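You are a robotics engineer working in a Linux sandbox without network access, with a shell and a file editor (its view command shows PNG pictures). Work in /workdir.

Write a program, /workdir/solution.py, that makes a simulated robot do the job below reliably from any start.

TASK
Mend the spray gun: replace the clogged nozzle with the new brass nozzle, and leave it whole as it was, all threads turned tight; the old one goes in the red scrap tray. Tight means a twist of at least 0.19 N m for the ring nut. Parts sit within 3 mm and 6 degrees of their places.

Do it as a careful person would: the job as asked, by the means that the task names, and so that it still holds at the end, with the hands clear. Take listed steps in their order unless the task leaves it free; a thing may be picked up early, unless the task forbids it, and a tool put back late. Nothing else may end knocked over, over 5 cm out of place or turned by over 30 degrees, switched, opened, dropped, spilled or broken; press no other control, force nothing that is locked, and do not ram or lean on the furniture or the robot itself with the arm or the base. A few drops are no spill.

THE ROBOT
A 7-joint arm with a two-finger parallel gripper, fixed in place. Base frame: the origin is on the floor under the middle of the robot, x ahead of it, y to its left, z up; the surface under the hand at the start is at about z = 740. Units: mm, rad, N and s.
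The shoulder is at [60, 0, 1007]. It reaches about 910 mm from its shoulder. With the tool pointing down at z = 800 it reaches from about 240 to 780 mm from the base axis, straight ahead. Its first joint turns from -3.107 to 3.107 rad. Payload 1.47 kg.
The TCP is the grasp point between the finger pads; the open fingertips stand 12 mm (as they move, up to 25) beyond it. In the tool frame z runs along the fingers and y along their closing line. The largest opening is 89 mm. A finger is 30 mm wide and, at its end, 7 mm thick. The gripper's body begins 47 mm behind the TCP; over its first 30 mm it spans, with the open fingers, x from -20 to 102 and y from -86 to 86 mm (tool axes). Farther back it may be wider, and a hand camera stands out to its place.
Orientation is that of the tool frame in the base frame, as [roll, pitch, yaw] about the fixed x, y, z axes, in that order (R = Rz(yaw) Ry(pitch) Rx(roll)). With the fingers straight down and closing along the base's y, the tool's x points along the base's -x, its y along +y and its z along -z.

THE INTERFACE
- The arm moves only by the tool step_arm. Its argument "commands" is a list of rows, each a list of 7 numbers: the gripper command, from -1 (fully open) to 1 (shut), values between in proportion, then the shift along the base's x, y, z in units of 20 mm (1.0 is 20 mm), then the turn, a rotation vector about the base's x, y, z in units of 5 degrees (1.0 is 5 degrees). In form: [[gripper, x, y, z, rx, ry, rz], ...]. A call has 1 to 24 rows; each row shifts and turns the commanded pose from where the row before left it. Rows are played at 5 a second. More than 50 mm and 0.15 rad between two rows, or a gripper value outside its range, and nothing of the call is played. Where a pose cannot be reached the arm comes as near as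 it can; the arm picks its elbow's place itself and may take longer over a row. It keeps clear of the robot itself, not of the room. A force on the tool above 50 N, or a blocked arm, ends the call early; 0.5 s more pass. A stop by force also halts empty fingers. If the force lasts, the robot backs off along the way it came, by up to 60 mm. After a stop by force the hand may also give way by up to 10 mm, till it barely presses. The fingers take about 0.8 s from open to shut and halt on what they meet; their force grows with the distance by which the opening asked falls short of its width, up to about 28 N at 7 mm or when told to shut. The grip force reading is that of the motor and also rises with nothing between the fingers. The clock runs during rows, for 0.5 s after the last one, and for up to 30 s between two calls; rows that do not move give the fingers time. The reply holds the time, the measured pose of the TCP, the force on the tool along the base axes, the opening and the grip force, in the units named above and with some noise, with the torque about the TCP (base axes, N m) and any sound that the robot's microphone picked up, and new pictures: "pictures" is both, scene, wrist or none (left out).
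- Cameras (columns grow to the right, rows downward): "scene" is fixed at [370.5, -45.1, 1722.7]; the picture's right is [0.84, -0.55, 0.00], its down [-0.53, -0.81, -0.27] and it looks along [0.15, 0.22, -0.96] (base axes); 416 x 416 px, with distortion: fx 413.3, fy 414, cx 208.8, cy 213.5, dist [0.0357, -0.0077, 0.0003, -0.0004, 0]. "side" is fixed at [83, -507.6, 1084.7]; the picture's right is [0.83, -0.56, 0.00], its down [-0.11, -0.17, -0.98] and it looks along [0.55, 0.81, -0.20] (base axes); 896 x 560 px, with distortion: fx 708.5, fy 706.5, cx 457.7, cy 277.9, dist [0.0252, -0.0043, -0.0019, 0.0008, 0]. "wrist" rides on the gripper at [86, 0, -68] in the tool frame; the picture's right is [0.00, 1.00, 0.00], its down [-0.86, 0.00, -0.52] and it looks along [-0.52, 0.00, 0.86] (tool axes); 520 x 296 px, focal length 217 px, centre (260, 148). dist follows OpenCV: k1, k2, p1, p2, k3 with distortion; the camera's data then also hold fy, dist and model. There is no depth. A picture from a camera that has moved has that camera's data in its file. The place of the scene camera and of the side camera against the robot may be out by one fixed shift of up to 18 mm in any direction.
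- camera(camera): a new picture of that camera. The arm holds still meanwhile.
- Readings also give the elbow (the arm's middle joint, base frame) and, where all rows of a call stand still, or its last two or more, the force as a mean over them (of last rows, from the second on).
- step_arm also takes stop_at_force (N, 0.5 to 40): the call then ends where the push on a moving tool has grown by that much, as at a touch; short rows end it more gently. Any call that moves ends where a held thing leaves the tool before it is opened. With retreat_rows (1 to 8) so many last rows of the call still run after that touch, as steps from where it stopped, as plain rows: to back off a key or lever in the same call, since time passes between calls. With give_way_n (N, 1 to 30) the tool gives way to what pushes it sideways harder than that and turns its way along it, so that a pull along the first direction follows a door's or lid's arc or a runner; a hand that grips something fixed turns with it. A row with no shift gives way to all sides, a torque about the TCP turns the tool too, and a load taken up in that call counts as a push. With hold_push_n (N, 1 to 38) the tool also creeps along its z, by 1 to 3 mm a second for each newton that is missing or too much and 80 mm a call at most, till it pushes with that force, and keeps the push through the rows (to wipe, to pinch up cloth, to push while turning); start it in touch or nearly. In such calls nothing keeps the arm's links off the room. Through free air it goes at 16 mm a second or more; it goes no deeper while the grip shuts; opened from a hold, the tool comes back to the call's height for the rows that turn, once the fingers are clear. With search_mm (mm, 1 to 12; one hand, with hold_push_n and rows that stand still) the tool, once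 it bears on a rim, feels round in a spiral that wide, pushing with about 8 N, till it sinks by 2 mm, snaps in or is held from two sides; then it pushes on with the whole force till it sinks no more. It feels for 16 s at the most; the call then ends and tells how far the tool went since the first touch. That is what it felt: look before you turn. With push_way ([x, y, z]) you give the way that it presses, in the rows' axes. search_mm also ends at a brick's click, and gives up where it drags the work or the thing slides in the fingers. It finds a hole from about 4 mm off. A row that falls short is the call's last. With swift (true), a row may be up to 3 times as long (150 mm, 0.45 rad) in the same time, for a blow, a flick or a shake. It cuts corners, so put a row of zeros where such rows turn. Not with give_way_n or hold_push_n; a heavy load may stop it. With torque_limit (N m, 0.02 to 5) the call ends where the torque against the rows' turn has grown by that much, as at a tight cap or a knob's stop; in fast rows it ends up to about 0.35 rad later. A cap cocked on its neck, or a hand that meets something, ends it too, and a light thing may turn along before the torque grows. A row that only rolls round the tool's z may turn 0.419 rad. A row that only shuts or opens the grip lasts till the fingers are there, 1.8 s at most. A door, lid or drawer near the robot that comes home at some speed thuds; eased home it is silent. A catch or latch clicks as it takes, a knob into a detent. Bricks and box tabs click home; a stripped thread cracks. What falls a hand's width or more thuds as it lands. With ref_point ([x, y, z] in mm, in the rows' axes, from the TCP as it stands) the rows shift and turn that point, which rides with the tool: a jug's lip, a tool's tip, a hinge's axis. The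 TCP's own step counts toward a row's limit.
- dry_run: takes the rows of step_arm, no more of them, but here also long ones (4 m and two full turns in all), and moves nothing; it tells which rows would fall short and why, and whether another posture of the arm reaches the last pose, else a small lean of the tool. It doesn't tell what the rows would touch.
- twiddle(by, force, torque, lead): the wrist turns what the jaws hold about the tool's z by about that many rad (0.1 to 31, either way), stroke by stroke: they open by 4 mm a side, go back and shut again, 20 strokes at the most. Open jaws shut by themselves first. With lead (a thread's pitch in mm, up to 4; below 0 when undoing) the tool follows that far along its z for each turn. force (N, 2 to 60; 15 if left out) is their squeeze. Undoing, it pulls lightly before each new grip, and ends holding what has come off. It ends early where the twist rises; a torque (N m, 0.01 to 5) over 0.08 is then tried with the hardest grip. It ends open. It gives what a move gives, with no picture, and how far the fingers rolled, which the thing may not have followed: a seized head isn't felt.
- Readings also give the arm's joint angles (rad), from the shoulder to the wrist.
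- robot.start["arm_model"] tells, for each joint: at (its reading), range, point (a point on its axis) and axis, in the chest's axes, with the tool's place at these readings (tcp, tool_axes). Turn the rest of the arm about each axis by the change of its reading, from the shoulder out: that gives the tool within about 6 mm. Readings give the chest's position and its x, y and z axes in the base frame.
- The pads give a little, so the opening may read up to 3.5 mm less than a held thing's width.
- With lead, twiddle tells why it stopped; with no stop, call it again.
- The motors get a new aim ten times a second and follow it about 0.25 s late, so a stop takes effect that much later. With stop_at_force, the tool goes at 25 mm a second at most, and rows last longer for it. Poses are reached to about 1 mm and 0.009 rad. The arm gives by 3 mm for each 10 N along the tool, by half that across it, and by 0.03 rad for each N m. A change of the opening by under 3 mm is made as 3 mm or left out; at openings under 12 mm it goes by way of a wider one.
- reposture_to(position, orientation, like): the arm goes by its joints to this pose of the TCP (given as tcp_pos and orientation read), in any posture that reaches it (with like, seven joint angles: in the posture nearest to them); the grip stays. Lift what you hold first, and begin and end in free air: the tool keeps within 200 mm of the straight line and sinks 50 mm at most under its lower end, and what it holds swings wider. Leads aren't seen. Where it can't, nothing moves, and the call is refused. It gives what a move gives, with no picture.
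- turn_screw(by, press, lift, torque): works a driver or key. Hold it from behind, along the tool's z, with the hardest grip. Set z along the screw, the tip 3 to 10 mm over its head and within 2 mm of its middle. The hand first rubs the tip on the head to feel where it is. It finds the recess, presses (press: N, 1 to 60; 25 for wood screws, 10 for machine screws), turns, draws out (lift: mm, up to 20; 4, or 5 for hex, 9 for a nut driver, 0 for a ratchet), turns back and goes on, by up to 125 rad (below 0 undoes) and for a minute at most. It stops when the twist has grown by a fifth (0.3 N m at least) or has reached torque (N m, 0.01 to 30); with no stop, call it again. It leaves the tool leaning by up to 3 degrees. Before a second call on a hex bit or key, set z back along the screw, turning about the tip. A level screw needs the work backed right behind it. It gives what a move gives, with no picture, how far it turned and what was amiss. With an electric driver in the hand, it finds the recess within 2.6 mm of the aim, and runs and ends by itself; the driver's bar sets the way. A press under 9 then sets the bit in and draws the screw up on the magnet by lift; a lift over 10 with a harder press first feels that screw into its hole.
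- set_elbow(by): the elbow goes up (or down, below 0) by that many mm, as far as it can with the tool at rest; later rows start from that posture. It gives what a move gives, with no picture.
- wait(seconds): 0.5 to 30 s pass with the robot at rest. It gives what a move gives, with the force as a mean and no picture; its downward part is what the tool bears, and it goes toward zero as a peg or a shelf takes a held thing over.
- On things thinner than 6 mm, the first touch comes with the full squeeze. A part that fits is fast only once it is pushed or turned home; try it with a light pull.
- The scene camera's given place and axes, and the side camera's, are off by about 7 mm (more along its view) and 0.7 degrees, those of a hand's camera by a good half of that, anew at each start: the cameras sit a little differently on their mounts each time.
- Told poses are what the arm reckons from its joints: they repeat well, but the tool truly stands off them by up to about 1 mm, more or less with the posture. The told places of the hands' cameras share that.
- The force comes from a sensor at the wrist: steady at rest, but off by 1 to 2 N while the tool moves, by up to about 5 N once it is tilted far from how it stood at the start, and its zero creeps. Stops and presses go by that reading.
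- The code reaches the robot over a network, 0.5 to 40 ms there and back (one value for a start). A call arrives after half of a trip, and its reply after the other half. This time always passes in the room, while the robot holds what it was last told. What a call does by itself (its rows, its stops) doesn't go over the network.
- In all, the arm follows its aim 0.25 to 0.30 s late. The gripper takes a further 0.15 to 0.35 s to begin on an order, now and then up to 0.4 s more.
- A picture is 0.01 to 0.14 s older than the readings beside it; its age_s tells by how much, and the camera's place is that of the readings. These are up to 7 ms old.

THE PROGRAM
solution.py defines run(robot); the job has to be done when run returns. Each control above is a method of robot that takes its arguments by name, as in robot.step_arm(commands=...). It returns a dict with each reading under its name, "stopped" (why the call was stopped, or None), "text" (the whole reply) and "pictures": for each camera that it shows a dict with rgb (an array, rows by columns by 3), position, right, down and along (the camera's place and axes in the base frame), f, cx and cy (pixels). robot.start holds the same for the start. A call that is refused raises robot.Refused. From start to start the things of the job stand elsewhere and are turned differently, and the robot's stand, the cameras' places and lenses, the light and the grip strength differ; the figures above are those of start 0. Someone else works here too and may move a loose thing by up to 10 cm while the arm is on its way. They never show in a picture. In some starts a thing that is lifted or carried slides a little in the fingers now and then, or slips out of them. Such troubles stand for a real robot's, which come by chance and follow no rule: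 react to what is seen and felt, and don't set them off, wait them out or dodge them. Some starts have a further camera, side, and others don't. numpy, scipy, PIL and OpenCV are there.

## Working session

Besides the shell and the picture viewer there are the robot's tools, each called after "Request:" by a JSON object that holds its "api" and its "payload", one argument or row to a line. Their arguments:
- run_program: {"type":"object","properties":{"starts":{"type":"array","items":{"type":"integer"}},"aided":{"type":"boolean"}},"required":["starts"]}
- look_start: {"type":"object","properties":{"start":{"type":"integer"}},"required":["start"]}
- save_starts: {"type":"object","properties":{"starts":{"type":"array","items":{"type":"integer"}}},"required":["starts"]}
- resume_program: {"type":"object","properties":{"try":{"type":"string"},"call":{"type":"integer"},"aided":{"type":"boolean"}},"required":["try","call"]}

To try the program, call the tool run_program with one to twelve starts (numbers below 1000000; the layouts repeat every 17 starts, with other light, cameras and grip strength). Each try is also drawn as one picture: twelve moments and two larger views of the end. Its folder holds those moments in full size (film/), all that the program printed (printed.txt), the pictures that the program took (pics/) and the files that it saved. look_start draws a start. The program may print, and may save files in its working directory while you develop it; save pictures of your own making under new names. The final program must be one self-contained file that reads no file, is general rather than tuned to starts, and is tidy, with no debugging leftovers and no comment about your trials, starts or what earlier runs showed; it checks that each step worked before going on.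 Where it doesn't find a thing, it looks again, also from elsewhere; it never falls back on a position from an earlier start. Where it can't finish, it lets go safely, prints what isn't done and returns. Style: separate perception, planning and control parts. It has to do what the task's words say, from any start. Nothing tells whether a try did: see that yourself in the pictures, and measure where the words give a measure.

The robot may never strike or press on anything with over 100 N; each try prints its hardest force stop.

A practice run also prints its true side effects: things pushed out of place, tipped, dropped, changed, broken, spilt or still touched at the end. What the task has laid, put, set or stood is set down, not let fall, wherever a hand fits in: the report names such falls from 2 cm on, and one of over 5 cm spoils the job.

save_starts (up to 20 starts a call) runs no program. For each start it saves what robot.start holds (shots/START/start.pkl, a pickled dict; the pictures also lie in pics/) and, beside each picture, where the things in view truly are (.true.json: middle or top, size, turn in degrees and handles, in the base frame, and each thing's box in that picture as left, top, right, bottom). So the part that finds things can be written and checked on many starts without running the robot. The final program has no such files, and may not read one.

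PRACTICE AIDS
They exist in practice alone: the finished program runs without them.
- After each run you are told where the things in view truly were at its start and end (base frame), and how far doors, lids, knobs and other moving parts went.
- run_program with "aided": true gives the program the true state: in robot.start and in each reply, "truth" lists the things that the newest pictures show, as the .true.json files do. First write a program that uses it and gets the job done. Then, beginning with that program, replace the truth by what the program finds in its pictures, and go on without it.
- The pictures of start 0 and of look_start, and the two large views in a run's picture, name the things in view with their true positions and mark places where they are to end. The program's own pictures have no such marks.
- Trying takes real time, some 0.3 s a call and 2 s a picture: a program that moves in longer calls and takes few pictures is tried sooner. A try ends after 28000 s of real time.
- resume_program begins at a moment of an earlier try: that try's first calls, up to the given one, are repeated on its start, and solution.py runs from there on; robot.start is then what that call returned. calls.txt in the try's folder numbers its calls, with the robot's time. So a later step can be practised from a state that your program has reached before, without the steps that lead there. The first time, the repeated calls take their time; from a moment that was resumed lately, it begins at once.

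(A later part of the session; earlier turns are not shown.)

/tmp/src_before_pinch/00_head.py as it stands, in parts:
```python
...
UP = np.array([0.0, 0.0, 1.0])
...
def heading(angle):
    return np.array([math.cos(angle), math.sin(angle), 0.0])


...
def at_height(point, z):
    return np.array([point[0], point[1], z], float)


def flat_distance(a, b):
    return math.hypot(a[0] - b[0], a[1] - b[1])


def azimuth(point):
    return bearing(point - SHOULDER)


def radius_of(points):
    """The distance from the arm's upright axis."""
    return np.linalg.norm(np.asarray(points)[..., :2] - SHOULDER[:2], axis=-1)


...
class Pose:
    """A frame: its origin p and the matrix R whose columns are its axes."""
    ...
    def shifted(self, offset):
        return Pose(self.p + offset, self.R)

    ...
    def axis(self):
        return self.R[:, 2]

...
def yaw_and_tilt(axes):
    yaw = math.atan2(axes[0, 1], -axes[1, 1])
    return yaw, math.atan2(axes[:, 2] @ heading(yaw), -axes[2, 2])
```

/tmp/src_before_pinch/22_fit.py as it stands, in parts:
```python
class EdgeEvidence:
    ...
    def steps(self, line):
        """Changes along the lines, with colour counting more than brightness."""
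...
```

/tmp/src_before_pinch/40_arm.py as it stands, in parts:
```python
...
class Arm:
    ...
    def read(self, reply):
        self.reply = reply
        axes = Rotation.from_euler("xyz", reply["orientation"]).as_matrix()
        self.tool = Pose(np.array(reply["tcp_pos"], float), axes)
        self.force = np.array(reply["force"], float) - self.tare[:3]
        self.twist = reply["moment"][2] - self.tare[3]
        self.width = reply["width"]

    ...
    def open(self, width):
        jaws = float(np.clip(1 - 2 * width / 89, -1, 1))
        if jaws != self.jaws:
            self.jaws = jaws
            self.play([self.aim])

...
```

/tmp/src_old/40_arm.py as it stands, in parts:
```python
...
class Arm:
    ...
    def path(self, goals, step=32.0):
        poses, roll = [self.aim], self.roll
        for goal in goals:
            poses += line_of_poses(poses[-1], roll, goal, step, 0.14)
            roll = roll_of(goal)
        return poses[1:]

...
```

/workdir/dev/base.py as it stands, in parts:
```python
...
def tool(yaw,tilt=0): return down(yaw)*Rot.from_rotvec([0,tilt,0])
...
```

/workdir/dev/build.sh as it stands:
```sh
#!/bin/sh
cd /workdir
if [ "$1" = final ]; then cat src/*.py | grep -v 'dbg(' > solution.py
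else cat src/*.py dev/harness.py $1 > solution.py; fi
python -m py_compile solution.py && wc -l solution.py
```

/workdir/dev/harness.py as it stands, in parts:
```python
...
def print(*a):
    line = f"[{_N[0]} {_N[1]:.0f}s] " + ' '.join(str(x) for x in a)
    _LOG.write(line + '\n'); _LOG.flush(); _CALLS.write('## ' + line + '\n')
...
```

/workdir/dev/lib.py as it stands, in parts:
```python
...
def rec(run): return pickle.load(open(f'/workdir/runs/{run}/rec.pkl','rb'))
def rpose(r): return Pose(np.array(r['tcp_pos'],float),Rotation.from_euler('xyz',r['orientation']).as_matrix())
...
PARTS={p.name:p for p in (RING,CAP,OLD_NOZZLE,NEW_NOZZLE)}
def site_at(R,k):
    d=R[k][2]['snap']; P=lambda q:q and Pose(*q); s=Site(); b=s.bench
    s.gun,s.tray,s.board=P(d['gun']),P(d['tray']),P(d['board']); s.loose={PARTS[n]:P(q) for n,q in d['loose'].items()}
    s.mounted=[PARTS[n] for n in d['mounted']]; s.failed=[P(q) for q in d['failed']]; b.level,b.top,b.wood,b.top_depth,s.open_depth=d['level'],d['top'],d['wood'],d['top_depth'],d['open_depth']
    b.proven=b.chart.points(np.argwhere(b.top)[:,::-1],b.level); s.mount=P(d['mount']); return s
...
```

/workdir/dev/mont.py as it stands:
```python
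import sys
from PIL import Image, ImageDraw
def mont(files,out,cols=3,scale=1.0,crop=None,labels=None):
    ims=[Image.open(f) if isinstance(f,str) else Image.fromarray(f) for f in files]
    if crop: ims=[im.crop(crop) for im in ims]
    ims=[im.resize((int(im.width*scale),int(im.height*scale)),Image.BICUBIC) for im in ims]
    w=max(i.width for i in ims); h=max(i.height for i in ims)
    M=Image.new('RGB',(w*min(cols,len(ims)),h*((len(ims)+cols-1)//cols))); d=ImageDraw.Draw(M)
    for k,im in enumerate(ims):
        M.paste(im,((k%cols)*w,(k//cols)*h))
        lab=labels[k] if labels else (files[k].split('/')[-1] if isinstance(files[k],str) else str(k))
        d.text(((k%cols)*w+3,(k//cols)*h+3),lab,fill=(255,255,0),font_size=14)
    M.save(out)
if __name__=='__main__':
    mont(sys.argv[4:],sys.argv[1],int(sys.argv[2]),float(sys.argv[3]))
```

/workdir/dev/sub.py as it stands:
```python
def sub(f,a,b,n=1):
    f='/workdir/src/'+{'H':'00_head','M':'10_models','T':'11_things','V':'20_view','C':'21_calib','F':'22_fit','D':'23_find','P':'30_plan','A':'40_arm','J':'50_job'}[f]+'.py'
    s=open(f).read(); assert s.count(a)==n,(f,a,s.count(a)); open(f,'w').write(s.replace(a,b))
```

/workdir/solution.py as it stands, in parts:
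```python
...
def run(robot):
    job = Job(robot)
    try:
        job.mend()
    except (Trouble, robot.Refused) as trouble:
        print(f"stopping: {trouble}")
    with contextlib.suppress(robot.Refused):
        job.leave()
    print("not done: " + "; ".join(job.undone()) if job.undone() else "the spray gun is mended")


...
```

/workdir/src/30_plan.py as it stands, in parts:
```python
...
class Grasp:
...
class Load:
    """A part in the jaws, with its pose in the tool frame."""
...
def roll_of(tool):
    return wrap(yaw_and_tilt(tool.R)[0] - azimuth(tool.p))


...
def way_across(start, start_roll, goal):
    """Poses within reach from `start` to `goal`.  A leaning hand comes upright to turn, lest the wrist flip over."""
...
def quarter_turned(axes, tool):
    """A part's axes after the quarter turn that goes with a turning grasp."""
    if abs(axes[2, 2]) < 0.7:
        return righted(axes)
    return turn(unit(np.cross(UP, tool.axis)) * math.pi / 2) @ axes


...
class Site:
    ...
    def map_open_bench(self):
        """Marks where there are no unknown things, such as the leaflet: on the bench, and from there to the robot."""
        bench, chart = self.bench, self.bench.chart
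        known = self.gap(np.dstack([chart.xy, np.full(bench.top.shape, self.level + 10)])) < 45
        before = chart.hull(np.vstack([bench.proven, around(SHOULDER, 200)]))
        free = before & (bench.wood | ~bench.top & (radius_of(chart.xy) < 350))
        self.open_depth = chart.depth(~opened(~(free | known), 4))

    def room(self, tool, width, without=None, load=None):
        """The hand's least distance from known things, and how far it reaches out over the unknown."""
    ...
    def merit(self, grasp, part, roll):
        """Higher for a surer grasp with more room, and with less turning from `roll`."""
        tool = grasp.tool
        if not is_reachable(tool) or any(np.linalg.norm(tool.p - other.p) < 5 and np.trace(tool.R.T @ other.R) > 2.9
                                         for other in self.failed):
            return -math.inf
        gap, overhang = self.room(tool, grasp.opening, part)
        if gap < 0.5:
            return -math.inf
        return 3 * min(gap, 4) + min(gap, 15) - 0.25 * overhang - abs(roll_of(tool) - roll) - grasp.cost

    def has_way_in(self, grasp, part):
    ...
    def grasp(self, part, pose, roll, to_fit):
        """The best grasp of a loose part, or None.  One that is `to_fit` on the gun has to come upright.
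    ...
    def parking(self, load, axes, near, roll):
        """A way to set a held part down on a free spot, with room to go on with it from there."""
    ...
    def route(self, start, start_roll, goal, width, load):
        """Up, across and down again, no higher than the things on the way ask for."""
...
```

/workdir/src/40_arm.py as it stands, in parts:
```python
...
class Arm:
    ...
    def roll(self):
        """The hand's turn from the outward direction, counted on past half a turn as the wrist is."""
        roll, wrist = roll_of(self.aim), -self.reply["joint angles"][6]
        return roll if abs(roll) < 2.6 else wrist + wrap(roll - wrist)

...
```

```bash
cd /workdir && grep -E "^(10[0-9]|11[0-9]|12[0-2]) " runs/030_start200/moves.txt | sed -E 's/ring  \[[^|]*\|//; s/air c[^|]*\|//; s/clogg[^|]*(\||$)//' | cut -c1-330; cat dev/t_slips.py | head -30
```

```text
100 step_arm n1 {'pictures': 'wrist'} t201.8 [539.6, 408.4, 816.3] [3.141, 0.001, 0.408] F[0.5, 0.1, 0.2] M[-0.03, 0.07, 0.01] w35.6 j7 0.543   brass [539.0, 408.0, 751.0] y114.0 t90 |   
101 step_arm n1 {} t202.7 [538.4, 409.0, 802.6] [3.141, 0.0, 0.408] F[0.3, 0.3, 0.3] M[-0.04, 0.04, 0.02] w35.6 j7 0.565   brass [539.0, 408.0, 751.0] y114.0 t90 |   
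102 step_arm n12 {'stop_at_force': 4.0} t205.7 [538.6, 408.5, 766.4] [3.141, 0.001, 0.408] F[0.6, 0.2, 0.3] M[-0.05, 0.08, 0.01] w35.6 j7 0.578   brass [539.0, 408.0, 751.0] y114.0 t90 |   
103 step_arm n1 {} t206.9 [538.5, 408.7, 766.2] [3.141, 0.001, 0.408] F[0.4, 0.2, 0.3] M[0.0, 0.06, 0.02] w21.7 j7 0.578   brass [539.0, 409.0, 751.0] y113.0 t90 |   
104 step_arm n4 {} t208.3 [538.6, 408.1, 816.2] [3.141, 0.001, 0.408] F[0.1, 0.0, -0.5] M[0.0, 0.01, 0.01] w21.7 j7 0.552   brass [539.0, 409.0, 801.0] y113.0 t90 |   
105 step_arm n5 {} t209.9 [464.1, 425.8, 796.9] [3.141, 0.0, 0.41] F[0.5, 0.1, 0.0] M[-0.02, 0.08, 0.02] w0.0 j7 0.686 stopped in row 5: the held thing left the tool; the commanded pose is now the measured one  brass [468.0, 427.0, 751.0] y113.0 t90 |   
106 step_arm n1 {} t211.3 [464.3, 425.4, 796.8] [3.141, 0.001, 0.408] F[0.3, 0.1, 0.0] M[-0.03, 0.04, 0.02] w36.0 j7 0.684   brass [468.0, 427.0, 751.0] y113.0 t90 |   
107 step_arm n4 {} t212.7 [464.7, 425.6, 844.6] [3.141, 0.001, 0.41] F[0.2, 0.0, 0.3] M[-0.01, 0.03, 0.02] w36.0 j7 0.651   brass [468.0, 427.0, 751.0] y113.0 t90 |   
108 step_arm n1 {'pictures': 'wrist'} t213.5 [464.7, 425.6, 844.4] [3.141, 0.001, 0.41] F[0.2, 0.0, 0.1] M[-0.01, 0.03, 0.02] w36.0 j7 0.651   brass [468.0, 427.0, 751.0] y113.0 t90 |   
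109 step_arm n16 {} t217.3 [464.2, 426.0, 845.0] [-3.138, 0.004, 2.112] F[0.2, 0.1, 0.0] M[-0.03, 0.03, 0.01] w36.0 j7 -0.909   brass [468.0, 427.0, 751.0] y113.0 t90 |   
110 step_arm n1 {'pictures': 'wrist'} t218.1 [464.3, 426.0, 845.1] [-3.138, 0.003, 2.11] F[0.3, 0.0, 0.1] M[-0.02, 0.04, 0.01] w36.0 j7 -0.909   brass [468.0, 427.0, 751.0] y113.0 t90 |   
111 step_arm n1 {} t223.9 [464.3, 426.0, 845.1] [-3.138, 0.003, 2.11] F[0.1, -0.1, -0.1] M[0.01, 0.02, 0.01] w36.0 j7 -0.909   brass [468.0, 427.0, 751.0] y113.0 t90 |   
112 step_arm n24 {} t229.3 [417.1, 404.8, 793.4] [-3.135, -1.018, 0.419] F[0.1, 0.2, -0.3] M[0.01, -0.03, -0.01] w36.0 j7 2.691   brass [468.0, 427.0, 751.0] y113.0 t90 |   
113 step_arm n1 {'pictures': 'wrist'} t230.1 [417.2, 404.3, 793.4] [-3.135, -1.016, 0.417] F[0.1, 0.2, -0.1] M[0.0, -0.03, -0.01] w36.0 j7 2.69   brass [468.0, 427.0, 751.0] y113.0 t90 |   
114 step_arm n1 {} t231.1 [428.5, 409.2, 785.0] [-3.135, -1.016, 0.419] F[0.1, 0.3, -0.6] M[0.0, -0.06, -0.02] w36.0 j7 2.688   brass [468.0, 427.0, 751.0] y113.0 t90 |   
115 step_arm n12 {'stop_at_force': 4.0} t234.1 [456.8, 422.4, 766.9] [-3.135, -1.016, 0.417] F[0.0, 0.3, -0.2] M[-0.02, -0.03, -0.02] w36.0 j7 2.679   brass [468.0, 427.0, 751.0] y113.0 t90 |   
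116 step_arm n1 {} t235.5 [456.7, 422.4, 766.9] [-3.135, -1.016, 0.417] F[0.1, 0.3, -0.2] M[-0.02, -0.03, -0.02] w22.0 j7 2.679   brass [467.0, 427.0, 751.0] y115.0 t90 |   
117 step_arm n4 {} t236.9 [417.7, 404.3, 793.0] [-3.135, -1.016, 0.417] F[0.2, 0.6, -0.8] M[-0.03, -0.02, -0.05] w22.0 j7 2.686   brass [428.0, 409.0, 777.0] y115.0 t90 |   
118 step_arm n8 {} t239.1 [418.0, 404.2, 1029.6] [-3.135, -1.016, 0.417] F[0.0, 0.5, -0.8] M[-0.03, -0.04, -0.05] w22.0 j7 1.813   brass [429.0, 409.0, 1014.0] y115.0 t90 |   
119 step_arm n24 {} t241.7 [417.3, 404.9, 1029.2] [-3.139, 0.007, 0.583] F[0.4, 0.2, 0.2] M[-0.04, 0.05, 0.02] w0.0 j7 0.283 stopped in row 11: the held thing left the tool; the commanded pose is now the measured on  brass [250.0, 342.0, 611.0] y-173.0 t172 |   
120 step_arm n1 {} t243.3 [417.2, 405.0, 1029.3] [-3.14, 0.005, 0.583] F[0.3, 0.2, 0.3] M[-0.05, 0.05, 0.01] w36.0 j7 0.283   brass [118.0, 295.0, 11.0] y113.0 t90 |   
121 step_arm n8 {} t245.5 [417.0, 405.3, 844.8] [-3.14, 0.002, 0.583] F[0.4, 0.2, 0.4] M[-0.03, 0.04, 0.01] w36.0 j7 0.305   brass [118.0, 295.0, 11.0] y113.0 t90 |   
122 step_arm n1 {'pictures': 'wrist'} t246.3 [416.7, 404.9, 844.7] [-3.138, 0.002, 0.583] F[0.2, 0.0, 0.2] M[-0.02, 0.02, 0.01] w36.0 j7 0.305   brass [118.0, 295.0, 11.0] y113.0 t90 |   
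import sys,re; sys.path.insert(0,'/workdir/dev')
from lib import *
n=0
for d in [d for a in sys.argv[1:] for d in sorted(glob.glob(f'/workdir/runs/{a}_*'))]:
    if not os.path.exists(d+'/rec.pkl'): continue
    L=open(d+'/log.txt').read().split('\n'); R=None; n+=1
    for i,line in enumerate(L):
        m=re.match(r'\[(\d+) \d+s\] the (.*) has slipped out',line)
        if m and not any('DROP' in l for l in L[max(i-4,0):i]):
            R=R or rec(os.path.basename(d)); k=int(m[1]); name=m[2]
            w=lambda j:R[j][2].get('width') or 0
            j=k
            while w(j-1)<15 or w(j-1)>w(j)+0 and False: j-=1
            # the call in which the width fell
            j=k-1
            while j>1 and R[j][2].get('finger_force',0) is not None and not (w(j-1)>18 and (R[j-1][1].get('commands') or [[0]])[-1][0]==1 and 'has' not in '' and (R[j][2]['stopped'] or w(j)<w(j-1)-3)) and j>k-5: j-=1
            g=j
            while g>1 and (R[g-1][1].get('commands') or [[1]])[-1][0]==1: g-=1
            t=next((t for q in range(k,min(k+40,len(R))) if (t:=truth(R[q][2],name))),None)
            p=np.array(R[j][2]['tcp_pos']); p0=np.array(R[g][2]['tcp_pos'])
            print(os.path.basename(d),name[:5],k,'from h%.0f at h%.0f flat %.0f dt %.1f'%(p0[2]-740,p[2]-740,flat_distance(p,p0),R[j][2]['t']-R[g][2]['t']),'->',t and ('%.0f mm h%.0f tilt %d'%(flat_distance(t['centre'],p),t['centre'][2]-740,t['tilt'])))
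print(n)
```

```bash
cd /workdir && ls runs | cut -c1-3 | uniq | tr '\n' ' '; echo; python dev/t_slips.py 012 013 014 015 016 020 022 023 024 025 028 030 2>&1 | cut -c1-120 | sed 's/_start/ /' | awk '{print}' | head -70
```

```text
002 003 004 005 006 007 008 009 010 011 012 013 014 015 016 017 018 019 020 021 022 023 024 025 026 027 028 029 030 
015 0 ring  154 from h23 at h81 flat 0 dt 2.2 -> 17 mm h11 tilt 0
015 5 brass 125 from h31 at h73 flat 26 dt 1.3 -> 20 mm h11 tilt 90
016 2 ring  155 from h24 at h258 flat 43 dt 3.9 -> 39 mm h11 tilt 0
016 7 clogg 97 from h183 at h204 flat 0 dt 2.1 -> 1 mm h162 tilt 0
020 34 air c 125 from h32 at h232 flat 121 dt 3.7 -> 197 mm h17 tilt 100
020 34 air c 176 from h30 at h69 flat 31 dt 1.3 -> 25 mm h17 tilt 100
020 36 clogg 92 from h183 at h220 flat 0 dt 3.0 -> 153 mm h11 tilt 90
020 36 clogg 108 from h167 at h221 flat 32 dt 5.7 -> 187 mm h11 tilt 90
020 39 brass 104 from h26 at h77 flat 214 dt 3.4 -> 35 mm h11 tilt 90
024 52 ring  67 from h176 at h55 flat 147 dt 10.8 -> 2 mm h11 tilt 0
024 52 ring  139 from h24 at h74 flat 1 dt 1.6 -> 5 mm h11 tilt 0
024 52 ring  151 from h23 at h257 flat 16 dt 4.0 -> 129 mm h11 tilt 0
024 52 ring  167 from h24 at h258 flat 58 dt 4.1 -> 82 mm h11 tilt 180
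024 52 ring  210 from h23 at h74 flat 1 dt 1.6 -> 1 mm h11 tilt 0
024 57 clogg 89 from h182 at h225 flat 0 dt 3.4 -> 90 mm h11 tilt 90
024 60 clogg 90 from h184 at h212 flat 0 dt 2.4 -> 1 mm h162 tilt 0
024 60 brass 130 from h30 at h72 flat 20 dt 4.0 -> 44 mm h11 tilt 90
024 60 brass 145 from h31 at h72 flat 11 dt 1.3 -> 11 mm h11 tilt 90
024 60 brass 157 from h64 at h64 flat 0 dt 0.0 -> 104 mm h11 tilt 90
024 61 brass 102 from h50 at h232 flat 96 dt 3.5 -> 192 mm h11 tilt 90
024 61 air c 192 from h32 at h82 flat 0 dt 1.6 -> 21 mm h18 tilt 0
024 61 ring  332 from h176 at h205 flat 0 dt 5.5 -> 1 mm h164 tilt 0
025 66 ring  70 from h177 at h55 flat 150 dt 11.3 -> 0 mm h11 tilt 0
025 67 ring  263 from h24 at h73 flat 1 dt 1.5 -> 4 mm h11 tilt 0
028 87 brass 118 from h39 at h89 flat 1 dt 1.4 -> 20 mm h11 tilt 90
028 88 clogg 121 from h197 at h232 flat 274 dt 5.8 -> 81 mm h15 tilt 90
030 200 brass 106 from h26 at h57 flat 76 dt 3.0 -> 4 mm h11 tilt 90
030 200 brass 120 from h27 at h289 flat 43 dt 6.2 -> 319 mm h-729 tilt 90
030 209 brass 123 from h29 at h72 flat 26 dt 1.3 -> 17 mm h11 tilt 90
030 209 brass 135 from h29 at h71 flat 17 dt 3.2 -> 6 mm h11 tilt 90
49
```

```bash
cd /workdir/dev && cat > t_carry.py <<'EOF'
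# the greatest height of each bench-to-bench carry
import sys; sys.path.insert(0,'/workdir/dev')
from lib import *
out=[]
for d in [d for a in sys.argv[1:] for d in sorted(glob.glob(f'/workdir/runs/{a}_*'))]:
    if not os.path.exists(d+'/rec.pkl'): continue
    R=rec(os.path.basename(d)); k=1
    while k<len(R):
        ld=R[k][2]['snap']['load']
        if not ld: k+=1; continue
        j=k
        while j<len(R) and R[j][2]['snap']['load']: j+=1
        Z=[R[q][2]['tcp_pos'][2]-740 for q in range(k-1,j)]
        if Z[0]<90 and not any(flat_distance(R[q][2]['tcp_pos'],R[q][2]['snap']['gun'][0])<8 for q in range(k,j)):
            print(os.path.basename(d),ld[0][:5],ld[3],k,j,'top %.0f end %.0f'%(max(Z),Z[-1]))
            c={kk:v for kk,v in R[k][2].items() if kk!='pictures'}
            out.append((os.path.basename(d),k,c,max(Z)))
        k=j
pickle.dump(out,open('/workdir/dev/carries.pkl','wb'))
EOF
python t_carry.py 024 025 026 027 028 030 | sed 's/_start/ /'
```

```text
024 52 ring  axial 138 139 top 74 end 74
024 52 ring  axial 149 151 top 257 end 257
024 52 ring  axial 165 167 top 258 end 258
024 52 ring  turning 181 184 top 69 end 36
024 52 ring  turning 195 198 top 79 end 26
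024 52 ring  axial 209 210 top 74 end 74
024 56 brass moving 101 104 top 76 end 26
024 56 brass turning 115 119 top 97 end 28
024 57 clogg moving 120 125 top 120 end 31
024 60 brass moving 114 117 top 76 end 26
024 60 brass turning 128 130 top 72 end 72
024 60 brass turning 144 145 top 72 end 72
024 60 brass moving 155 157 top 78 end 57
024 60 brass turning 167 171 top 73 end 30
024 61 brass axial 100 102 top 232 end 232
024 61 brass moving 143 147 top 97 end 31
024 61 brass turning 158 161 top 71 end 27
024 61 air c axial 191 192 top 82 end 82
024 62 brass moving 104 107 top 76 end 26
024 62 brass turning 118 121 top 71 end 27
025 64 brass moving 104 105 top 77 end 77
025 67 ring  axial 262 263 top 73 end 73
026 64 brass moving 131 134 top 76 end 26
026 64 brass turning 145 152 top 290 end 32
026 68 brass axial 116 119 top 232 end 232
026 68 brass turning 133 140 top 289 end 32
026 68 brass axial 151 153 top 88 end 88
026 68 air c axial 180 183 top 232 end 232
026 69 clogg moving 150 155 top 120 end 33
026 69 brass axial 164 166 top 233 end 233
026 69 brass moving 181 182 top 73 end 73
026 69 brass moving 197 198 top 77 end 77
026 69 brass moving 209 212 top 72 end 72
026 69 brass moving 227 230 top 76 end 76
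026 69 brass moving 241 244 top 76 end 26
026 69 brass turning 255 258 top 73 end 28
026 69 ring  axial 304 307 top 257 end 257
026 70 air c moving 171 174 top 82 end 34
026 71 clogg moving 160 165 top 120 end 37
026 71 air c axial 193 196 top 232 end 232
026 72 brass axial 193 196 top 233 end 233
026 72 brass moving 216 219 top 75 end 75
026 72 brass moving 230 233 top 76 end 26
026 72 brass turning 244 247 top 72 end 29
026 72 air c moving 277 280 top 77 end 29
026 72 air c turning 292 295 top 260 end 260
026 73 clogg moving 140 145 top 120 end 31
026 73 brass moving 154 157 top 76 end 26
026 73 brass turning 168 171 top 72 end 27
026 73 brass axial 185 188 top 232 end 232
026 73 brass turning 202 205 top 86 end 86
026 73 brass moving 222 225 top 78 end 28
026 73 brass turning 236 239 top 71 end 30
026 74 air c axial 196 198 top 82 end 82
026 74 ring  axial 233 234 top 74 end 74
026 74 ring  axial 244 247 top 226 end 226
026 75 brass axial 115 118 top 232 end 232
026 76 air c turning 211 215 top 238 end 33
026 76 ring  turning 244 247 top 67 end 36
026 76 ring  turning 258 260 top 78 end 54
026 77 brass moving 131 134 top 76 end 76
026 77 brass turning 144 147 top 71 end 28
026 77 air c axial 178 181 top 232 end 232
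027 79 brass moving 94 95 top 78 end 78
027 79 brass moving 106 108 top 101 end 101
027 79 brass moving 123 127 top 71 end 30
027 79 brass moving 147 150 top 78 end 25
027 79 air c moving 162 165 top 83 end 33
027 79 air c moving 186 189 top 90 end 40
027 79 brass moving 201 204 top 77 end 27
027 79 brass moving 224 227 top 83 end 32
027 79 brass moving 240 242 top 80 end 60
027 79 brass moving 257 295 top 330 end 231
027 79 brass moving 310 313 top 76 end 26
027 79 brass moving 333 336 top 79 end 29
027 79 air c moving 348 352 top 85 end 35
027 79 air c moving 405 408 top 77 end 28
027 79 brass moving 420 423 top 76 end 26
027 79 brass moving 444 447 top 81 end 31
027 80 brass moving 203 207 top 251 end 27
027 80 brass moving 227 230 top 75 end 25
027 80 air c turning 242 244 top 72 end 72
027 80 air c moving 270 273 top 78 end 30
027 80 air c moving 313 316 top 90 end 41
027 80 brass moving 328 331 top 76 end 26
027 80 air c moving 352 356 top 132 end 32
027 80 air c moving 377 380 top 158 end 63
027 80 air c moving 406 409 top 74 end 35
027 82 brass axial 101 104 top 89 end 39
027 82 brass turning 111 114 top 72 end 26
027 82 brass moving 126 129 top 77 end 26
027 82 brass moving 159 162 top 70 end 32
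027 82 air c turning 177 181 top 72 end 31
027 82 air c moving 193 196 top 82 end 32
027 82 air c moving 232 235 top 80 end 30
027 82 brass moving 247 251 top 77 end 26
027 82 brass moving 271 274 top 78 end 31
027 82 brass moving 286 290 top 85 end 27
027 82 brass moving 310 313 top 78 end 28
027 82 air c moving 399 404 top 83 end 54
027 82 air c moving 421 425 top 234 end 37
027 82 air c moving 445 449 top 178 end 34
027 82 brass moving 461 464 top 76 end 26
027 82 brass moving 488 491 top 75 end 25
027 83 brass turning 90 93 top 54 end 29
027 83 brass moving 104 107 top 76 end 26
027 83 brass moving 128 131 top 75 end 25
027 83 air c turning 154 157 top 72 end 29
027 83 air c moving 169 172 top 82 end 32
027 83 air c moving 192 195 top 81 end 32
027 83 brass moving 218 221 top 77 end 27
027 83 brass moving 242 245 top 75 end 26
027 83 brass moving 257 260 top 77 end 27
027 83 brass moving 280 283 top 77 end 26
027 83 air c moving 295 425 top 380 end 48
028 85 brass axial 111 114 top 231 end 231
028 85 brass turning 139 142 top 86 end 86
028 86 air c axial 163 165 top 82 end 82
028 87 brass axial 117 118 top 89 end 89
028 87 brass turning 128 131 top 290 end 290
028 87 brass turning 145 149 top 111 end 32
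028 87 brass axial 160 163 top 232 end 232
028 87 brass turning 174 179 top 290 end 31
028 87 ring  axial 233 236 top 257 end 257
028 87 ring  turning 246 249 top 60 end 28
028 89 air c moving 156 159 top 81 end 34
028 90 brass moving 130 133 top 76 end 26
028 90 brass turning 145 149 top 72 end 27
028 90 air c moving 237 240 top 74 end 34
028 90 air c axial 251 254 top 232 end 232
030 200 brass moving 104 106 top 76 end 57
030 200 brass turning 117 120 top 290 end 289
030 209 brass moving 107 110 top 76 end 27
030 209 brass turning 122 123 top 72 end 72
030 209 brass turning 133 135 top 71 end 71
030 209 brass turning 145 149 top 172 end 29
```

```bash
cd /workdir/dev && cat > t_carry2.py <<'EOF'
import sys; sys.path.insert(0,'/workdir/dev')
from lib import *
C=[c for c in pickle.load(open('carries.pkl','rb')) if c[2]['snap']['load'][3]!='axial' and 150<c[3]<300]
for run,k,c,top in C:
    s=site_at([(0,0,c)],0); s.map_open_bench(); s.failed=[]; n,p,w,kind=c['snap']['load']; part=PARTS[n]; tool=rpose(c)
    load=Load(part,Pose(*p),Grasp(tool,w,kind)); held=tool*load.pose
    axes=quarter_turned(held.R,tool) if kind=='turning' else held.R
    near=tool.p-80*heading(azimuth(tool.p)); roll=roll_of(tool); t=time.process_time()
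    way=s.parking(load,axes,near,roll); goal=way.tool.shifted(30*UP)
    r=s.route(tool,roll,goal,w,load)
    low=way_across(tool,roll,Pose(at_height(goal.p,max(goal.p[2],tool.p[2])),goal.R))
    rooms=np.array([s.room(q,w,load=load) for q in low])
    print(run,n[:5],kind,'top',round(top),'now',round(max(q.p[2] for q in r)-740),'from',tool.p.round(),'to',goal.p.round(),'rolls %.1f %.1f'%(roll,roll_of(goal)),'low gap %.0f at %d/%d over %.0f'%(rooms[:,0].min(),rooms[:,0].argmin(),len(low),rooms[:,1].max()),'gun',round(flat_distance(tool.p,s.gun.p)),'cpu %.1f'%(time.process_time()-t))
EOF
python t_carry2.py
```

```text
026_start64 brass turning top 290 now 61 from [414. 402. 792.] to [442. 441. 801.] rolls -0.4 0.6 low gap 24 at 0/22 over 0 gun 223 cpu 0.1
026_start68 brass turning top 289 now 111 from [450. 315. 797.] to [451. 385. 801.] rolls -0.5 -0.1 low gap 1 at 7/18 over 0 gun 130 cpu 0.1
026_start72 air c turning top 260 now 63 from [460. 152. 789.] to [427. 144. 803.] rolls -0.8 -0.8 low gap 22 at 0/14 over 0 gun 254 cpu 0.1
026_start76 air c turning top 238 now 237 from [ 733. -114.  788.] to [ 466. -212.  802.] rolls -0.8 -1.0 low gap -28 at 7/18 over 0 gun 138 cpu 0.2
027_start80 brass moving top 251 now 226 from [ 693. -115.  816.] to [441. 375. 797.] rolls 2.1 2.2 low gap -25 at 7/19 over 11 gun 332 cpu 0.3
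027_start80 air c moving top 158 now 132 from [592. -21. 822.] to [414. 295. 803.] rolls -1.3 0.6 low gap -10 at 8/21 over 0 gun 211 cpu 0.3
027_start82 air c moving top 234 now 84 from [430. 280. 824.] to [406. 464. 806.] rolls 1.6 -0.2 low gap 29 at 2/19 over 0 gun 121 cpu 0.5
027_start82 air c moving top 178 now 234 from [601. -19. 824.] to [401. 431. 805.] rolls -0.5 -0.4 low gap -33 at 5/17 over 0 gun 231 cpu 0.2
028_start87 brass turning top 290 now 60 from [334. 410. 793.] to [288. 367. 800.] rolls -0.3 0.7 low gap 49 at 0/22 over 0 gun 231 cpu 0.1
028_start87 brass turning top 290 now 60 from [363. 390. 793.] to [319. 341. 800.] rolls -0.5 0.5 low gap 35 at 20/21 over 0 gun 207 cpu 0.1
030_start200 brass turning top 290 now 60 from [418. 404. 793.] to [442. 442. 800.] rolls -0.4 0.6 low gap 24 at 0/22 over 0 gun 221 cpu 0.1
030_start209 brass turning top 172 now 172 from [544. 207. 812.] to [ 399. -365.  797.] rolls 0.1 0.3 low gap -31 at 13/20 over 0 gun 375 cpu 0.3
```

```bash
cd /workdir/dev && cat > t_tangle.py <<'EOF'
import sys; sys.path.insert(0,'/workdir/dev')
from lib import *
for d in [d for a in sys.argv[1:] for d in sorted(glob.glob(f'/workdir/runs/{a}_*'))]:
    if not os.path.exists(d+'/rec.pkl'): continue
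    R=rec(os.path.basename(d)); k=1
    T=lambda q:(lambda j:abs(j[2])>1.5 or abs(j[4])>1.7)(R[q][2]['joint angles']) if R[q][2].get('joint angles') else False
    def show(q):
        r=R[q][2]; t=rpose(r); j=r['joint angles']
        return '%d r%.0f h%.0f roll%.1f t%.0f j3 %.1f j5 %.1f j6 %.1f'%(q,radius_of(t.p),t.p[2]-740,roll_of(t),math.degrees(yaw_and_tilt(t.R)[1]),j[2],j[4],j[5])
    while k<len(R):
        if not T(k): k+=1; continue
        j=k
        while j<len(R) and T(j): j+=1
        if k>25 and j<len(R): print(os.path.basename(d).replace('_start',' '),'L' if R[j][2]['snap']['load'] else '-',show(k),'=>',show(j),R[j][0][:4])
        k=j
EOF
python t_tangle.py 024 025 026 027 028 030
```

```text
024 63 L 123 r430 h82 roll-1.4 t-0 j3 1.8 j5 0.6 j6 0.8 => 129 r430 h290 roll-1.4 t-0 j3 1.1 j5 0.4 j6 1.4 step
024 63 - 130 r533 h233 roll-1.6 t0 j3 1.9 j5 0.5 j6 1.3 => 137 r399 h380 roll-1.6 t-0 j3 0.9 j5 0.4 j6 1.6 step
026 64 L 140 r536 h53 roll-0.4 t59 j3 -0.0 j5 -2.3 j6 0.7 => 146 r536 h290 roll-0.4 t59 j3 -0.1 j5 -1.6 j6 0.4 step
026 68 L 128 r502 h56 roll-0.5 t54 j3 0.1 j5 -2.1 j6 0.7 => 134 r501 h289 roll-0.5 t54 j3 0.0 j5 -1.3 j6 0.5 step
026 72 - 131 r490 h330 roll-1.2 t-10 j3 1.6 j5 0.6 j6 1.6 => 134 r400 h380 roll-1.2 t0 j3 0.9 j5 0.4 j6 1.6 step
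026 72 - 171 r397 h104 roll-0.2 t-0 j3 1.6 j5 -0.7 j6 0.9 => 175 r399 h379 roll-0.2 t0 j3 0.0 j5 0.0 j6 1.5 repo
026 72 L 287 r429 h49 roll-0.8 t63 j3 -0.6 j5 -1.7 j6 0.8 => 293 r428 h260 roll-0.8 t63 j3 -0.5 j5 -1.5 j6 1.2 step
026 72 - 296 r428 h105 roll-0.8 t-0 j3 -1.7 j5 -0.5 j6 0.8 => 298 r429 h290 roll-0.8 t0 j3 -1.1 j5 -0.4 j6 1.4 step
026 72 - 299 r428 h105 roll0.9 t0 j3 -1.6 j5 -1.0 j6 1.2 => 301 r428 h290 roll0.9 t0 j3 -1.2 j5 -0.7 j6 1.6 step
026 73 - 173 r442 h105 roll-0.7 t0 j3 0.1 j5 3.1 j6 -0.9 => 177 r400 h380 roll-0.7 t-0 j3 -0.0 j5 0.0 j6 1.5 repo
026 73 - 203 r482 h86 roll-0.5 t20 j3 -1.4 j5 -1.9 j6 -0.9 => 208 r415 h362 roll-0.5 t4 j3 -0.2 j5 -0.1 j6 1.4 repo
026 73 - 237 r428 h58 roll-0.8 t55 j3 0.1 j5 -1.8 j6 0.8 => 241 r398 h290 roll-0.8 t55 j3 0.1 j5 -1.1 j6 0.9 step
026 73 L 298 r394 h73 roll-0.3 t-0 j3 -1.7 j5 -0.4 j6 0.6 => 304 r394 h290 roll-0.3 t-0 j3 -0.9 j5 -0.4 j6 1.4 step
026 73 - 308 r505 h177 roll2.0 t-1 j3 -1.6 j5 -0.9 j6 1.4 => 355 r400 h380 roll0.2 t0 j3 -1.0 j5 -0.5 j6 1.6 step
026 74 - 220 r504 h107 roll0.4 t42 j3 -0.1 j5 1.9 j6 0.3 => 223 r503 h289 roll0.4 t42 j3 0.0 j5 0.8 j6 0.4 step
026 77 - 145 r448 h58 roll-0.7 t57 j3 0.4 j5 -2.0 j6 0.9 => 149 r415 h290 roll-0.7 t57 j3 0.3 j5 -1.1 j6 0.7 step
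027 80 L 83 r651 h64 roll-0.2 t57 j3 0.6 j5 -2.6 j6 0.5 => 89 r652 h289 roll-0.2 t57 j3 0.5 j5 -1.6 j6 0.1 step
027 80 L 163 r200 h198 roll-1.5 t-0 j3 -2.6 j5 0.5 j6 1.5 => 176 r399 h380 roll1.1 t0 j3 -0.0 j5 -0.0 j6 1.5 repo
027 82 - 130 r378 h77 roll-1.7 t0 j3 -1.6 j5 0.9 j6 0.9 => 134 r400 h380 roll-1.7 t0 j3 0.0 j5 0.0 j6 1.5 repo
027 82 - 164 r519 h105 roll-0.3 t-0 j3 1.1 j5 2.2 j6 -1.3 => 168 r400 h380 roll-0.3 t0 j3 0.0 j5 0.0 j6 1.5 repo
027 82 - 179 r419 h56 roll-0.8 t57 j3 -0.2 j5 -1.7 j6 0.9 => 182 r391 h57 roll-0.9 t57 j3 -0.1 j5 -1.6 j6 0.9 step
027 82 - 212 r374 h71 roll-0.1 t36 j3 -0.7 j5 -2.6 j6 0.1 => 221 r399 h379 roll-0.1 t0 j3 0.0 j5 0.0 j6 1.5 repo
027 82 - 346 r363 h79 roll-1.7 t20 j3 1.6 j5 0.2 j6 0.7 => 351 r362 h290 roll-1.7 t20 j3 1.0 j5 0.2 j6 1.4 step
027 82 - 383 r362 h78 roll-1.7 t20 j3 1.6 j5 -0.1 j6 0.7 => 388 r362 h290 roll-1.7 t20 j3 0.9 j5 0.1 j6 1.3 step
027 82 - 465 r388 h75 roll0.9 t-1 j3 1.5 j5 -0.6 j6 0.7 => 469 r400 h380 roll0.9 t-0 j3 -0.0 j5 -0.0 j6 1.5 repo
027 83 L 353 r561 h329 roll-1.9 t-0 j3 -1.9 j5 -0.5 j6 1.6 => 357 r399 h379 roll-1.9 t0 j3 -0.9 j5 -0.4 j6 1.6 step
027 83 L 393 r421 h330 roll2.3 t20 j3 2.0 j5 -0.7 j6 1.9 => 397 r399 h380 roll2.2 t-0 j3 -0.0 j5 -0.0 j6 1.5 repo
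027 83 L 423 r417 h62 roll2.2 t1 j3 1.5 j5 -1.2 j6 1.2 => 424 r417 h48 roll2.2 t1 j3 1.5 j5 -1.2 j6 1.2 step
027 83 - 426 r417 h98 roll2.2 t0 j3 1.6 j5 -1.1 j6 1.3 => 430 r400 h380 roll2.2 t0 j3 -0.0 j5 -0.0 j6 1.5 repo
028 85 - 166 r174 h149 roll1.2 t0 j3 2.4 j5 -0.8 j6 1.6 => 171 r400 h379 roll1.5 t-0 j3 -0.0 j5 -0.0 j6 1.5 repo
028 85 - 240 r703 h134 roll-1.9 t-0 j3 2.3 j5 0.8 j6 1.5 => 245 r399 h379 roll-1.9 t0 j3 0.9 j5 0.4 j6 1.6 step
028 85 - 274 r712 h105 roll-1.9 t-0 j3 2.3 j5 0.8 j6 1.4 => 278 r400 h380 roll-1.9 t-0 j3 0.0 j5 0.0 j6 1.5 repo
028 85 - 319 r299 h104 roll-0.2 t-0 j3 1.9 j5 -1.0 j6 1.2 => 323 r401 h379 roll-0.2 t-0 j3 0.0 j5 0.0 j6 1.5 repo
028 87 L 123 r493 h53 roll-0.3 t59 j3 -0.1 j5 -2.6 j6 0.7 => 129 r493 h290 roll-0.3 t59 j3 -0.1 j5 -1.7 j6 0.3 step
028 87 L 168 r494 h79 roll-0.5 t59 j3 -0.6 j5 -2.2 j6 0.6 => 175 r493 h290 roll-0.5 t59 j3 -0.5 j5 -1.6 j6 0.7 step
028 87 - 177 r413 h60 roll-1.5 t-35 j3 -2.0 j5 0.2 j6 0.7 => 181 r413 h289 roll-1.4 t-35 j3 -1.2 j5 0.2 j6 1.3 step
028 90 - 147 r351 h57 roll-1.0 t57 j3 1.7 j5 -1.1 j6 0.4 => 151 r329 h290 roll-1.1 t56 j3 0.7 j5 -0.6 j6 1.0 step
028 90 L 282 r517 h257 roll1.6 t0 j3 1.5 j5 -0.7 j6 1.4 => 293 r505 h173 roll-2.0 t-0 j3 0.9 j5 -0.2 j6 1.0 step
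028 90 L 295 r506 h174 roll2.0 t-0 j3 1.5 j5 -0.8 j6 1.3 => 297 r505 h172 roll-2.0 t-0 j3 0.9 j5 -0.2 j6 1.0 step
028 90 L 299 r505 h172 roll2.0 t-0 j3 1.5 j5 -0.9 j6 1.3 => 301 r505 h169 roll-2.0 t-0 j3 0.9 j5 -0.2 j6 1.0 step
028 90 L 307 r506 h168 roll2.0 t-0 j3 1.5 j5 -0.9 j6 1.3 => 309 r505 h166 roll-1.3 t-0 j3 1.0 j5 -0.3 j6 1.0 step
030 200 L 112 r540 h53 roll-0.4 t58 j3 0.3 j5 -2.3 j6 0.7 => 118 r540 h290 roll-0.4 t58 j3 0.3 j5 -1.5 j6 0.3 step
030 209 - 146 r498 h172 roll0.3 t56 j3 -1.6 j5 0.1 j6 -0.5 => 151 r458 h289 roll0.3 t56 j3 -0.7 j5 0.0 j6 -0.1 step
030 209 L 217 r506 h173 roll-2.0 t1 j3 -1.5 j5 0.9 j6 1.3 => 220 r505 h174 roll2.0 t1 j3 -0.9 j5 0.3 j6 1.0 step
030 209 L 223 r506 h172 roll-2.0 t1 j3 -1.5 j5 0.9 j6 1.3 => 226 r506 h172 roll2.0 t1 j3 -0.9 j5 0.3 j6 1.0 step
030 209 L 229 r505 h171 roll-2.0 t1 j3 -1.5 j5 0.9 j6 1.3 => 232 r506 h171 roll2.0 t1 j3 -0.9 j5 0.3 j6 1.0 step
030 209 L 234 r505 h169 roll-2.0 t1 j3 -1.5 j5 0.9 j6 1.3 => 237 r506 h170 roll2.0 t1 j3 -0.9 j5 0.3 j6 1.0 step
```

```bash
cd /workdir && cat dev/t_plan.py
```

```text
# simulates the pick/park loop of the planner on recorded sites with a part put down at random
import sys; sys.path.insert(0,'/workdir/dev')
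from lib import *
import lib, collections
from multiprocessing import Pool
def sites():
    f='/workdir/dev/sites.pkl'; S=pickle.load(open(f,'rb')) if os.path.exists(f) else {}
    for d in sorted(glob.glob('/workdir/runs/0[2-9]*_start*')):
        run=os.path.basename(d)
        if run in S or not os.path.exists(d+'/rec.pkl'): continue
        S[run]=None
        for n,kw,r in rec(run)[1:]:
            sn=r.get('snap')
            if sn and not sn['mounted'] and not sn['load'] and {'ring nut','air cap','brass nozzle'}<=set(sn['loose']): S[run]={'snap':sn}; break
    pickle.dump(S,open(f,'wb')); return {k:v for k,v in S.items() if v}
def play(s,part,pose):
    steps=[]; roll=0.0
    for _ in range(6):
        s.loose[part]=pose
        g=s.grasp(part,pose,roll,True)
        if g is None: return steps+['NO ROOM']
        steps.append(g.kind[0])
        if g.kind=='axial': return steps
        del s.loose[part]
        load=Load(part,g.tool.inverse()*pose,g)
        axes=quarter_turned(pose.R,g.tool) if g.kind=='turning' else righted(pose.R) if is_upright(pose) else pose.R
        p=backed_off(g.tool,50).p
        try: way=s.parking(load,axes,p-80*heading(azimuth(p)),roll_of(g.tool))
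        except Trouble: return steps+['NO SPOT']
        pose=way.tool*load.pose; roll=roll_of(way.tool)
        pose=part.resting(pose.R if not is_lying(pose) or part is not CAP else pose.R,at_height(part.middle(pose),s.level))
    return steps+['LOOP']
def one(job):
    run,c,seed=job; rng=np.random.default_rng(seed); out=[]
    for k in range(int(sys.argv[1])):
        s=site_at([(0,0,c)],0); s.map_open_bench(); s.failed=[]
        part=[NEW_NOZZLE,NEW_NOZZLE,CAP,RING][k%4]; pose=s.loose.pop(part)
        if k or not is_lying(pose):
            while True:
                spot=at_height((part.middle(pose) if k%8<2 else s.gun.p)+rng.normal(0,60 if k%8<2 else 130,3),s.level)
                if s.gap(spot[None]+10*UP)[0]>part.width/2+8 and s.bench.inside(spot)>0 and 300<radius_of(spot)<720: break
            A=resting_axes(part); A=[a for a in A if a[2,2]<0.7]
            if part is RING: A=[a for a in A if a[2,2]<-0.7]*6+A
            pose=part.resting(turn(rng.uniform(0,6.3)*UP)@A[rng.integers(len(A))],spot)
        t=time.process_time(); st=play(s,part,pose); out.append((run,part.name,' '.join(st),part.middle(pose).round(),round(math.degrees(bearing(pose.axis))),round(pose.lean,1),time.process_time()-t))
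    return out
if __name__=='__main__':
    S=sites(); print(len(S))
    out=[r for o in Pool(2).map(one,[(k,v,i) for i,(k,v) in enumerate(S.items())],1) for r in o]
    for n in PARTS: print(n,collections.Counter(r[2] for r in out if r[1]==n).most_common())
    print('cpu',np.percentile([r[-1] for r in out],[50,90,100]))
    for r in [r for r in out if not r[2].endswith('a')][:25]: print(r[:-1])
```

```bash
cd /workdir && python - <<'EOF'
s=open('dev/t_plan.py').read()
s=s.replace("        steps.append(g.kind[0])\n","        out=lambda t:t.axis@heading(azimuth(t.p))\n        steps.append(g.kind[0]+'!'*int(out(g.tool)>0.6 and radius_of(g.tool.p)<600))\n")
s=s.replace("        pose=way.tool*load.pose; roll","        steps[-1]+='*'*int(out(way.tool)>0.6)\n        pose=way.tool*load.pose; roll")
s=s.replace("[:25]: print","[:0]: print")
open('dev/t_plan.py','w').write(s)
EOF
cd dev && time python t_plan.py 6
```

```text
58
Still running in the background as job /tmp/bash_jobs.1000/e5306f44f8ba (pid 10314).
```

```bash
cat /tmp/bash_jobs.1000/e5306f44f8ba/stdout /tmp/bash_jobs.1000/e5306f44f8ba/stderr; cd /workdir && python - <<'EOF'
exec(open('dev/sub.py').read())
sub('P','''        """Higher for a surer grasp with more room, and with less turning from `roll`."""
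''','''        """Higher for a surer grasp with more room, with less turning from `roll`, and with the wrist well bent."""
''')
sub('P','''        return 3 * min(gap, 4) + min(gap, 15) - 0.25 * overhang - abs(roll_of(tool) - roll) - grasp.cost
''','''        strain = abs(roll_of(tool) - roll) + 40 * max(tool.axis @ heading(azimuth(tool.p)) - 0.45, 0)
        return 3 * min(gap, 4) + min(gap, 15) - 0.25 * overhang - strain - grasp.cost
''')
EOF
cd dev && nohup python t_plan.py 6 > plan2.txt 2>&1 &
sleep 570; cat /workdir/dev/plan2.txt
```

```text
58
ring nut [('m t a', 14), ('t t a', 13), ('t a', 7), ('m t* a', 5), ('t! t a', 5), ('m t t a', 5), ('t* a', 2), ('t* t a', 2), ('t! t! a', 2), ('t* t* a', 1), ('t t! a', 1), ('t! a', 1)]
air cap [('m t a', 20), ('m t! a', 12), ('m t* a', 8), ('t a', 7), ('t t a', 4), ('t* a', 3), ('t! t! a', 1), ('m t* t* a', 1), ('t t! a', 1), ('t! a', 1)]
clogged nozzle []
brass nozzle [('m t a', 90), ('m t* a', 47), ('t a', 34), ('m t! a', 33), ('t* a', 20), ('t! a', 7), ('NO ROOM', 1)]
cpu [3.22 3.68 4.45]

real	10m40.346s
user	18m43.729s
sys	0m3.983s
58
```

```bash
sleep 150; cat /workdir/dev/plan2.txt
```

```text
58
ring nut [('t t a', 18), ('m t a', 17), ('t a', 7), ('m t t a', 5), ('t* t a', 3), ('m t* a', 3), ('t* t* a', 2), ('t* a', 2), ('t t* a', 1)]
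air cap [('m t a', 33), ('t a', 8), ('m t* a', 7), ('t t a', 6), ('t* a', 2), ('m t* t a', 1), ('t! a', 1)]
clogged nozzle []
brass nozzle [('m t a', 135), ('m t* a', 44), ('t a', 32), ('t* a', 16), ('t! a', 4), ('NO ROOM', 1)]
cpu [3.36 3.81 5.91]
```

```bash
cd /workdir && python - <<'EOF'
exec(open('dev/sub.py').read())
sub('J','''    except (Trouble, robot.Refused) as trouble:''','''    except (Trouble, Mishap, robot.Refused) as trouble:''')
EOF
dev/build.sh final && awk 'length>120{print FILENAME": "FNR": "length}' solution.py; diff dev/final_029.py solution.py; cp solution.py dev/final_031.py
```

```text
2006 solution.py
1214c1214
<         """Higher for a surer grasp with more room, and with less turning from `roll`."""
---
>         """Higher for a surer grasp with more room, with less turning from `roll`, and with the wrist well bent."""
1222c1222,1223
<         return 3 * min(gap, 4) + min(gap, 15) - 0.25 * overhang - abs(roll_of(tool) - roll) - grasp.cost
---
>         strain = abs(roll_of(tool) - roll) + 40 * max(tool.axis @ heading(azimuth(tool.p)) - 0.45, 0)
>         return 3 * min(gap, 4) + min(gap, 15) - 0.25 * overhang - strain - grasp.cost
2001c2002
<     except (Trouble, robot.Refused) as trouble:
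---
>     except (Trouble, Mishap, robot.Refused) as trouble:
```

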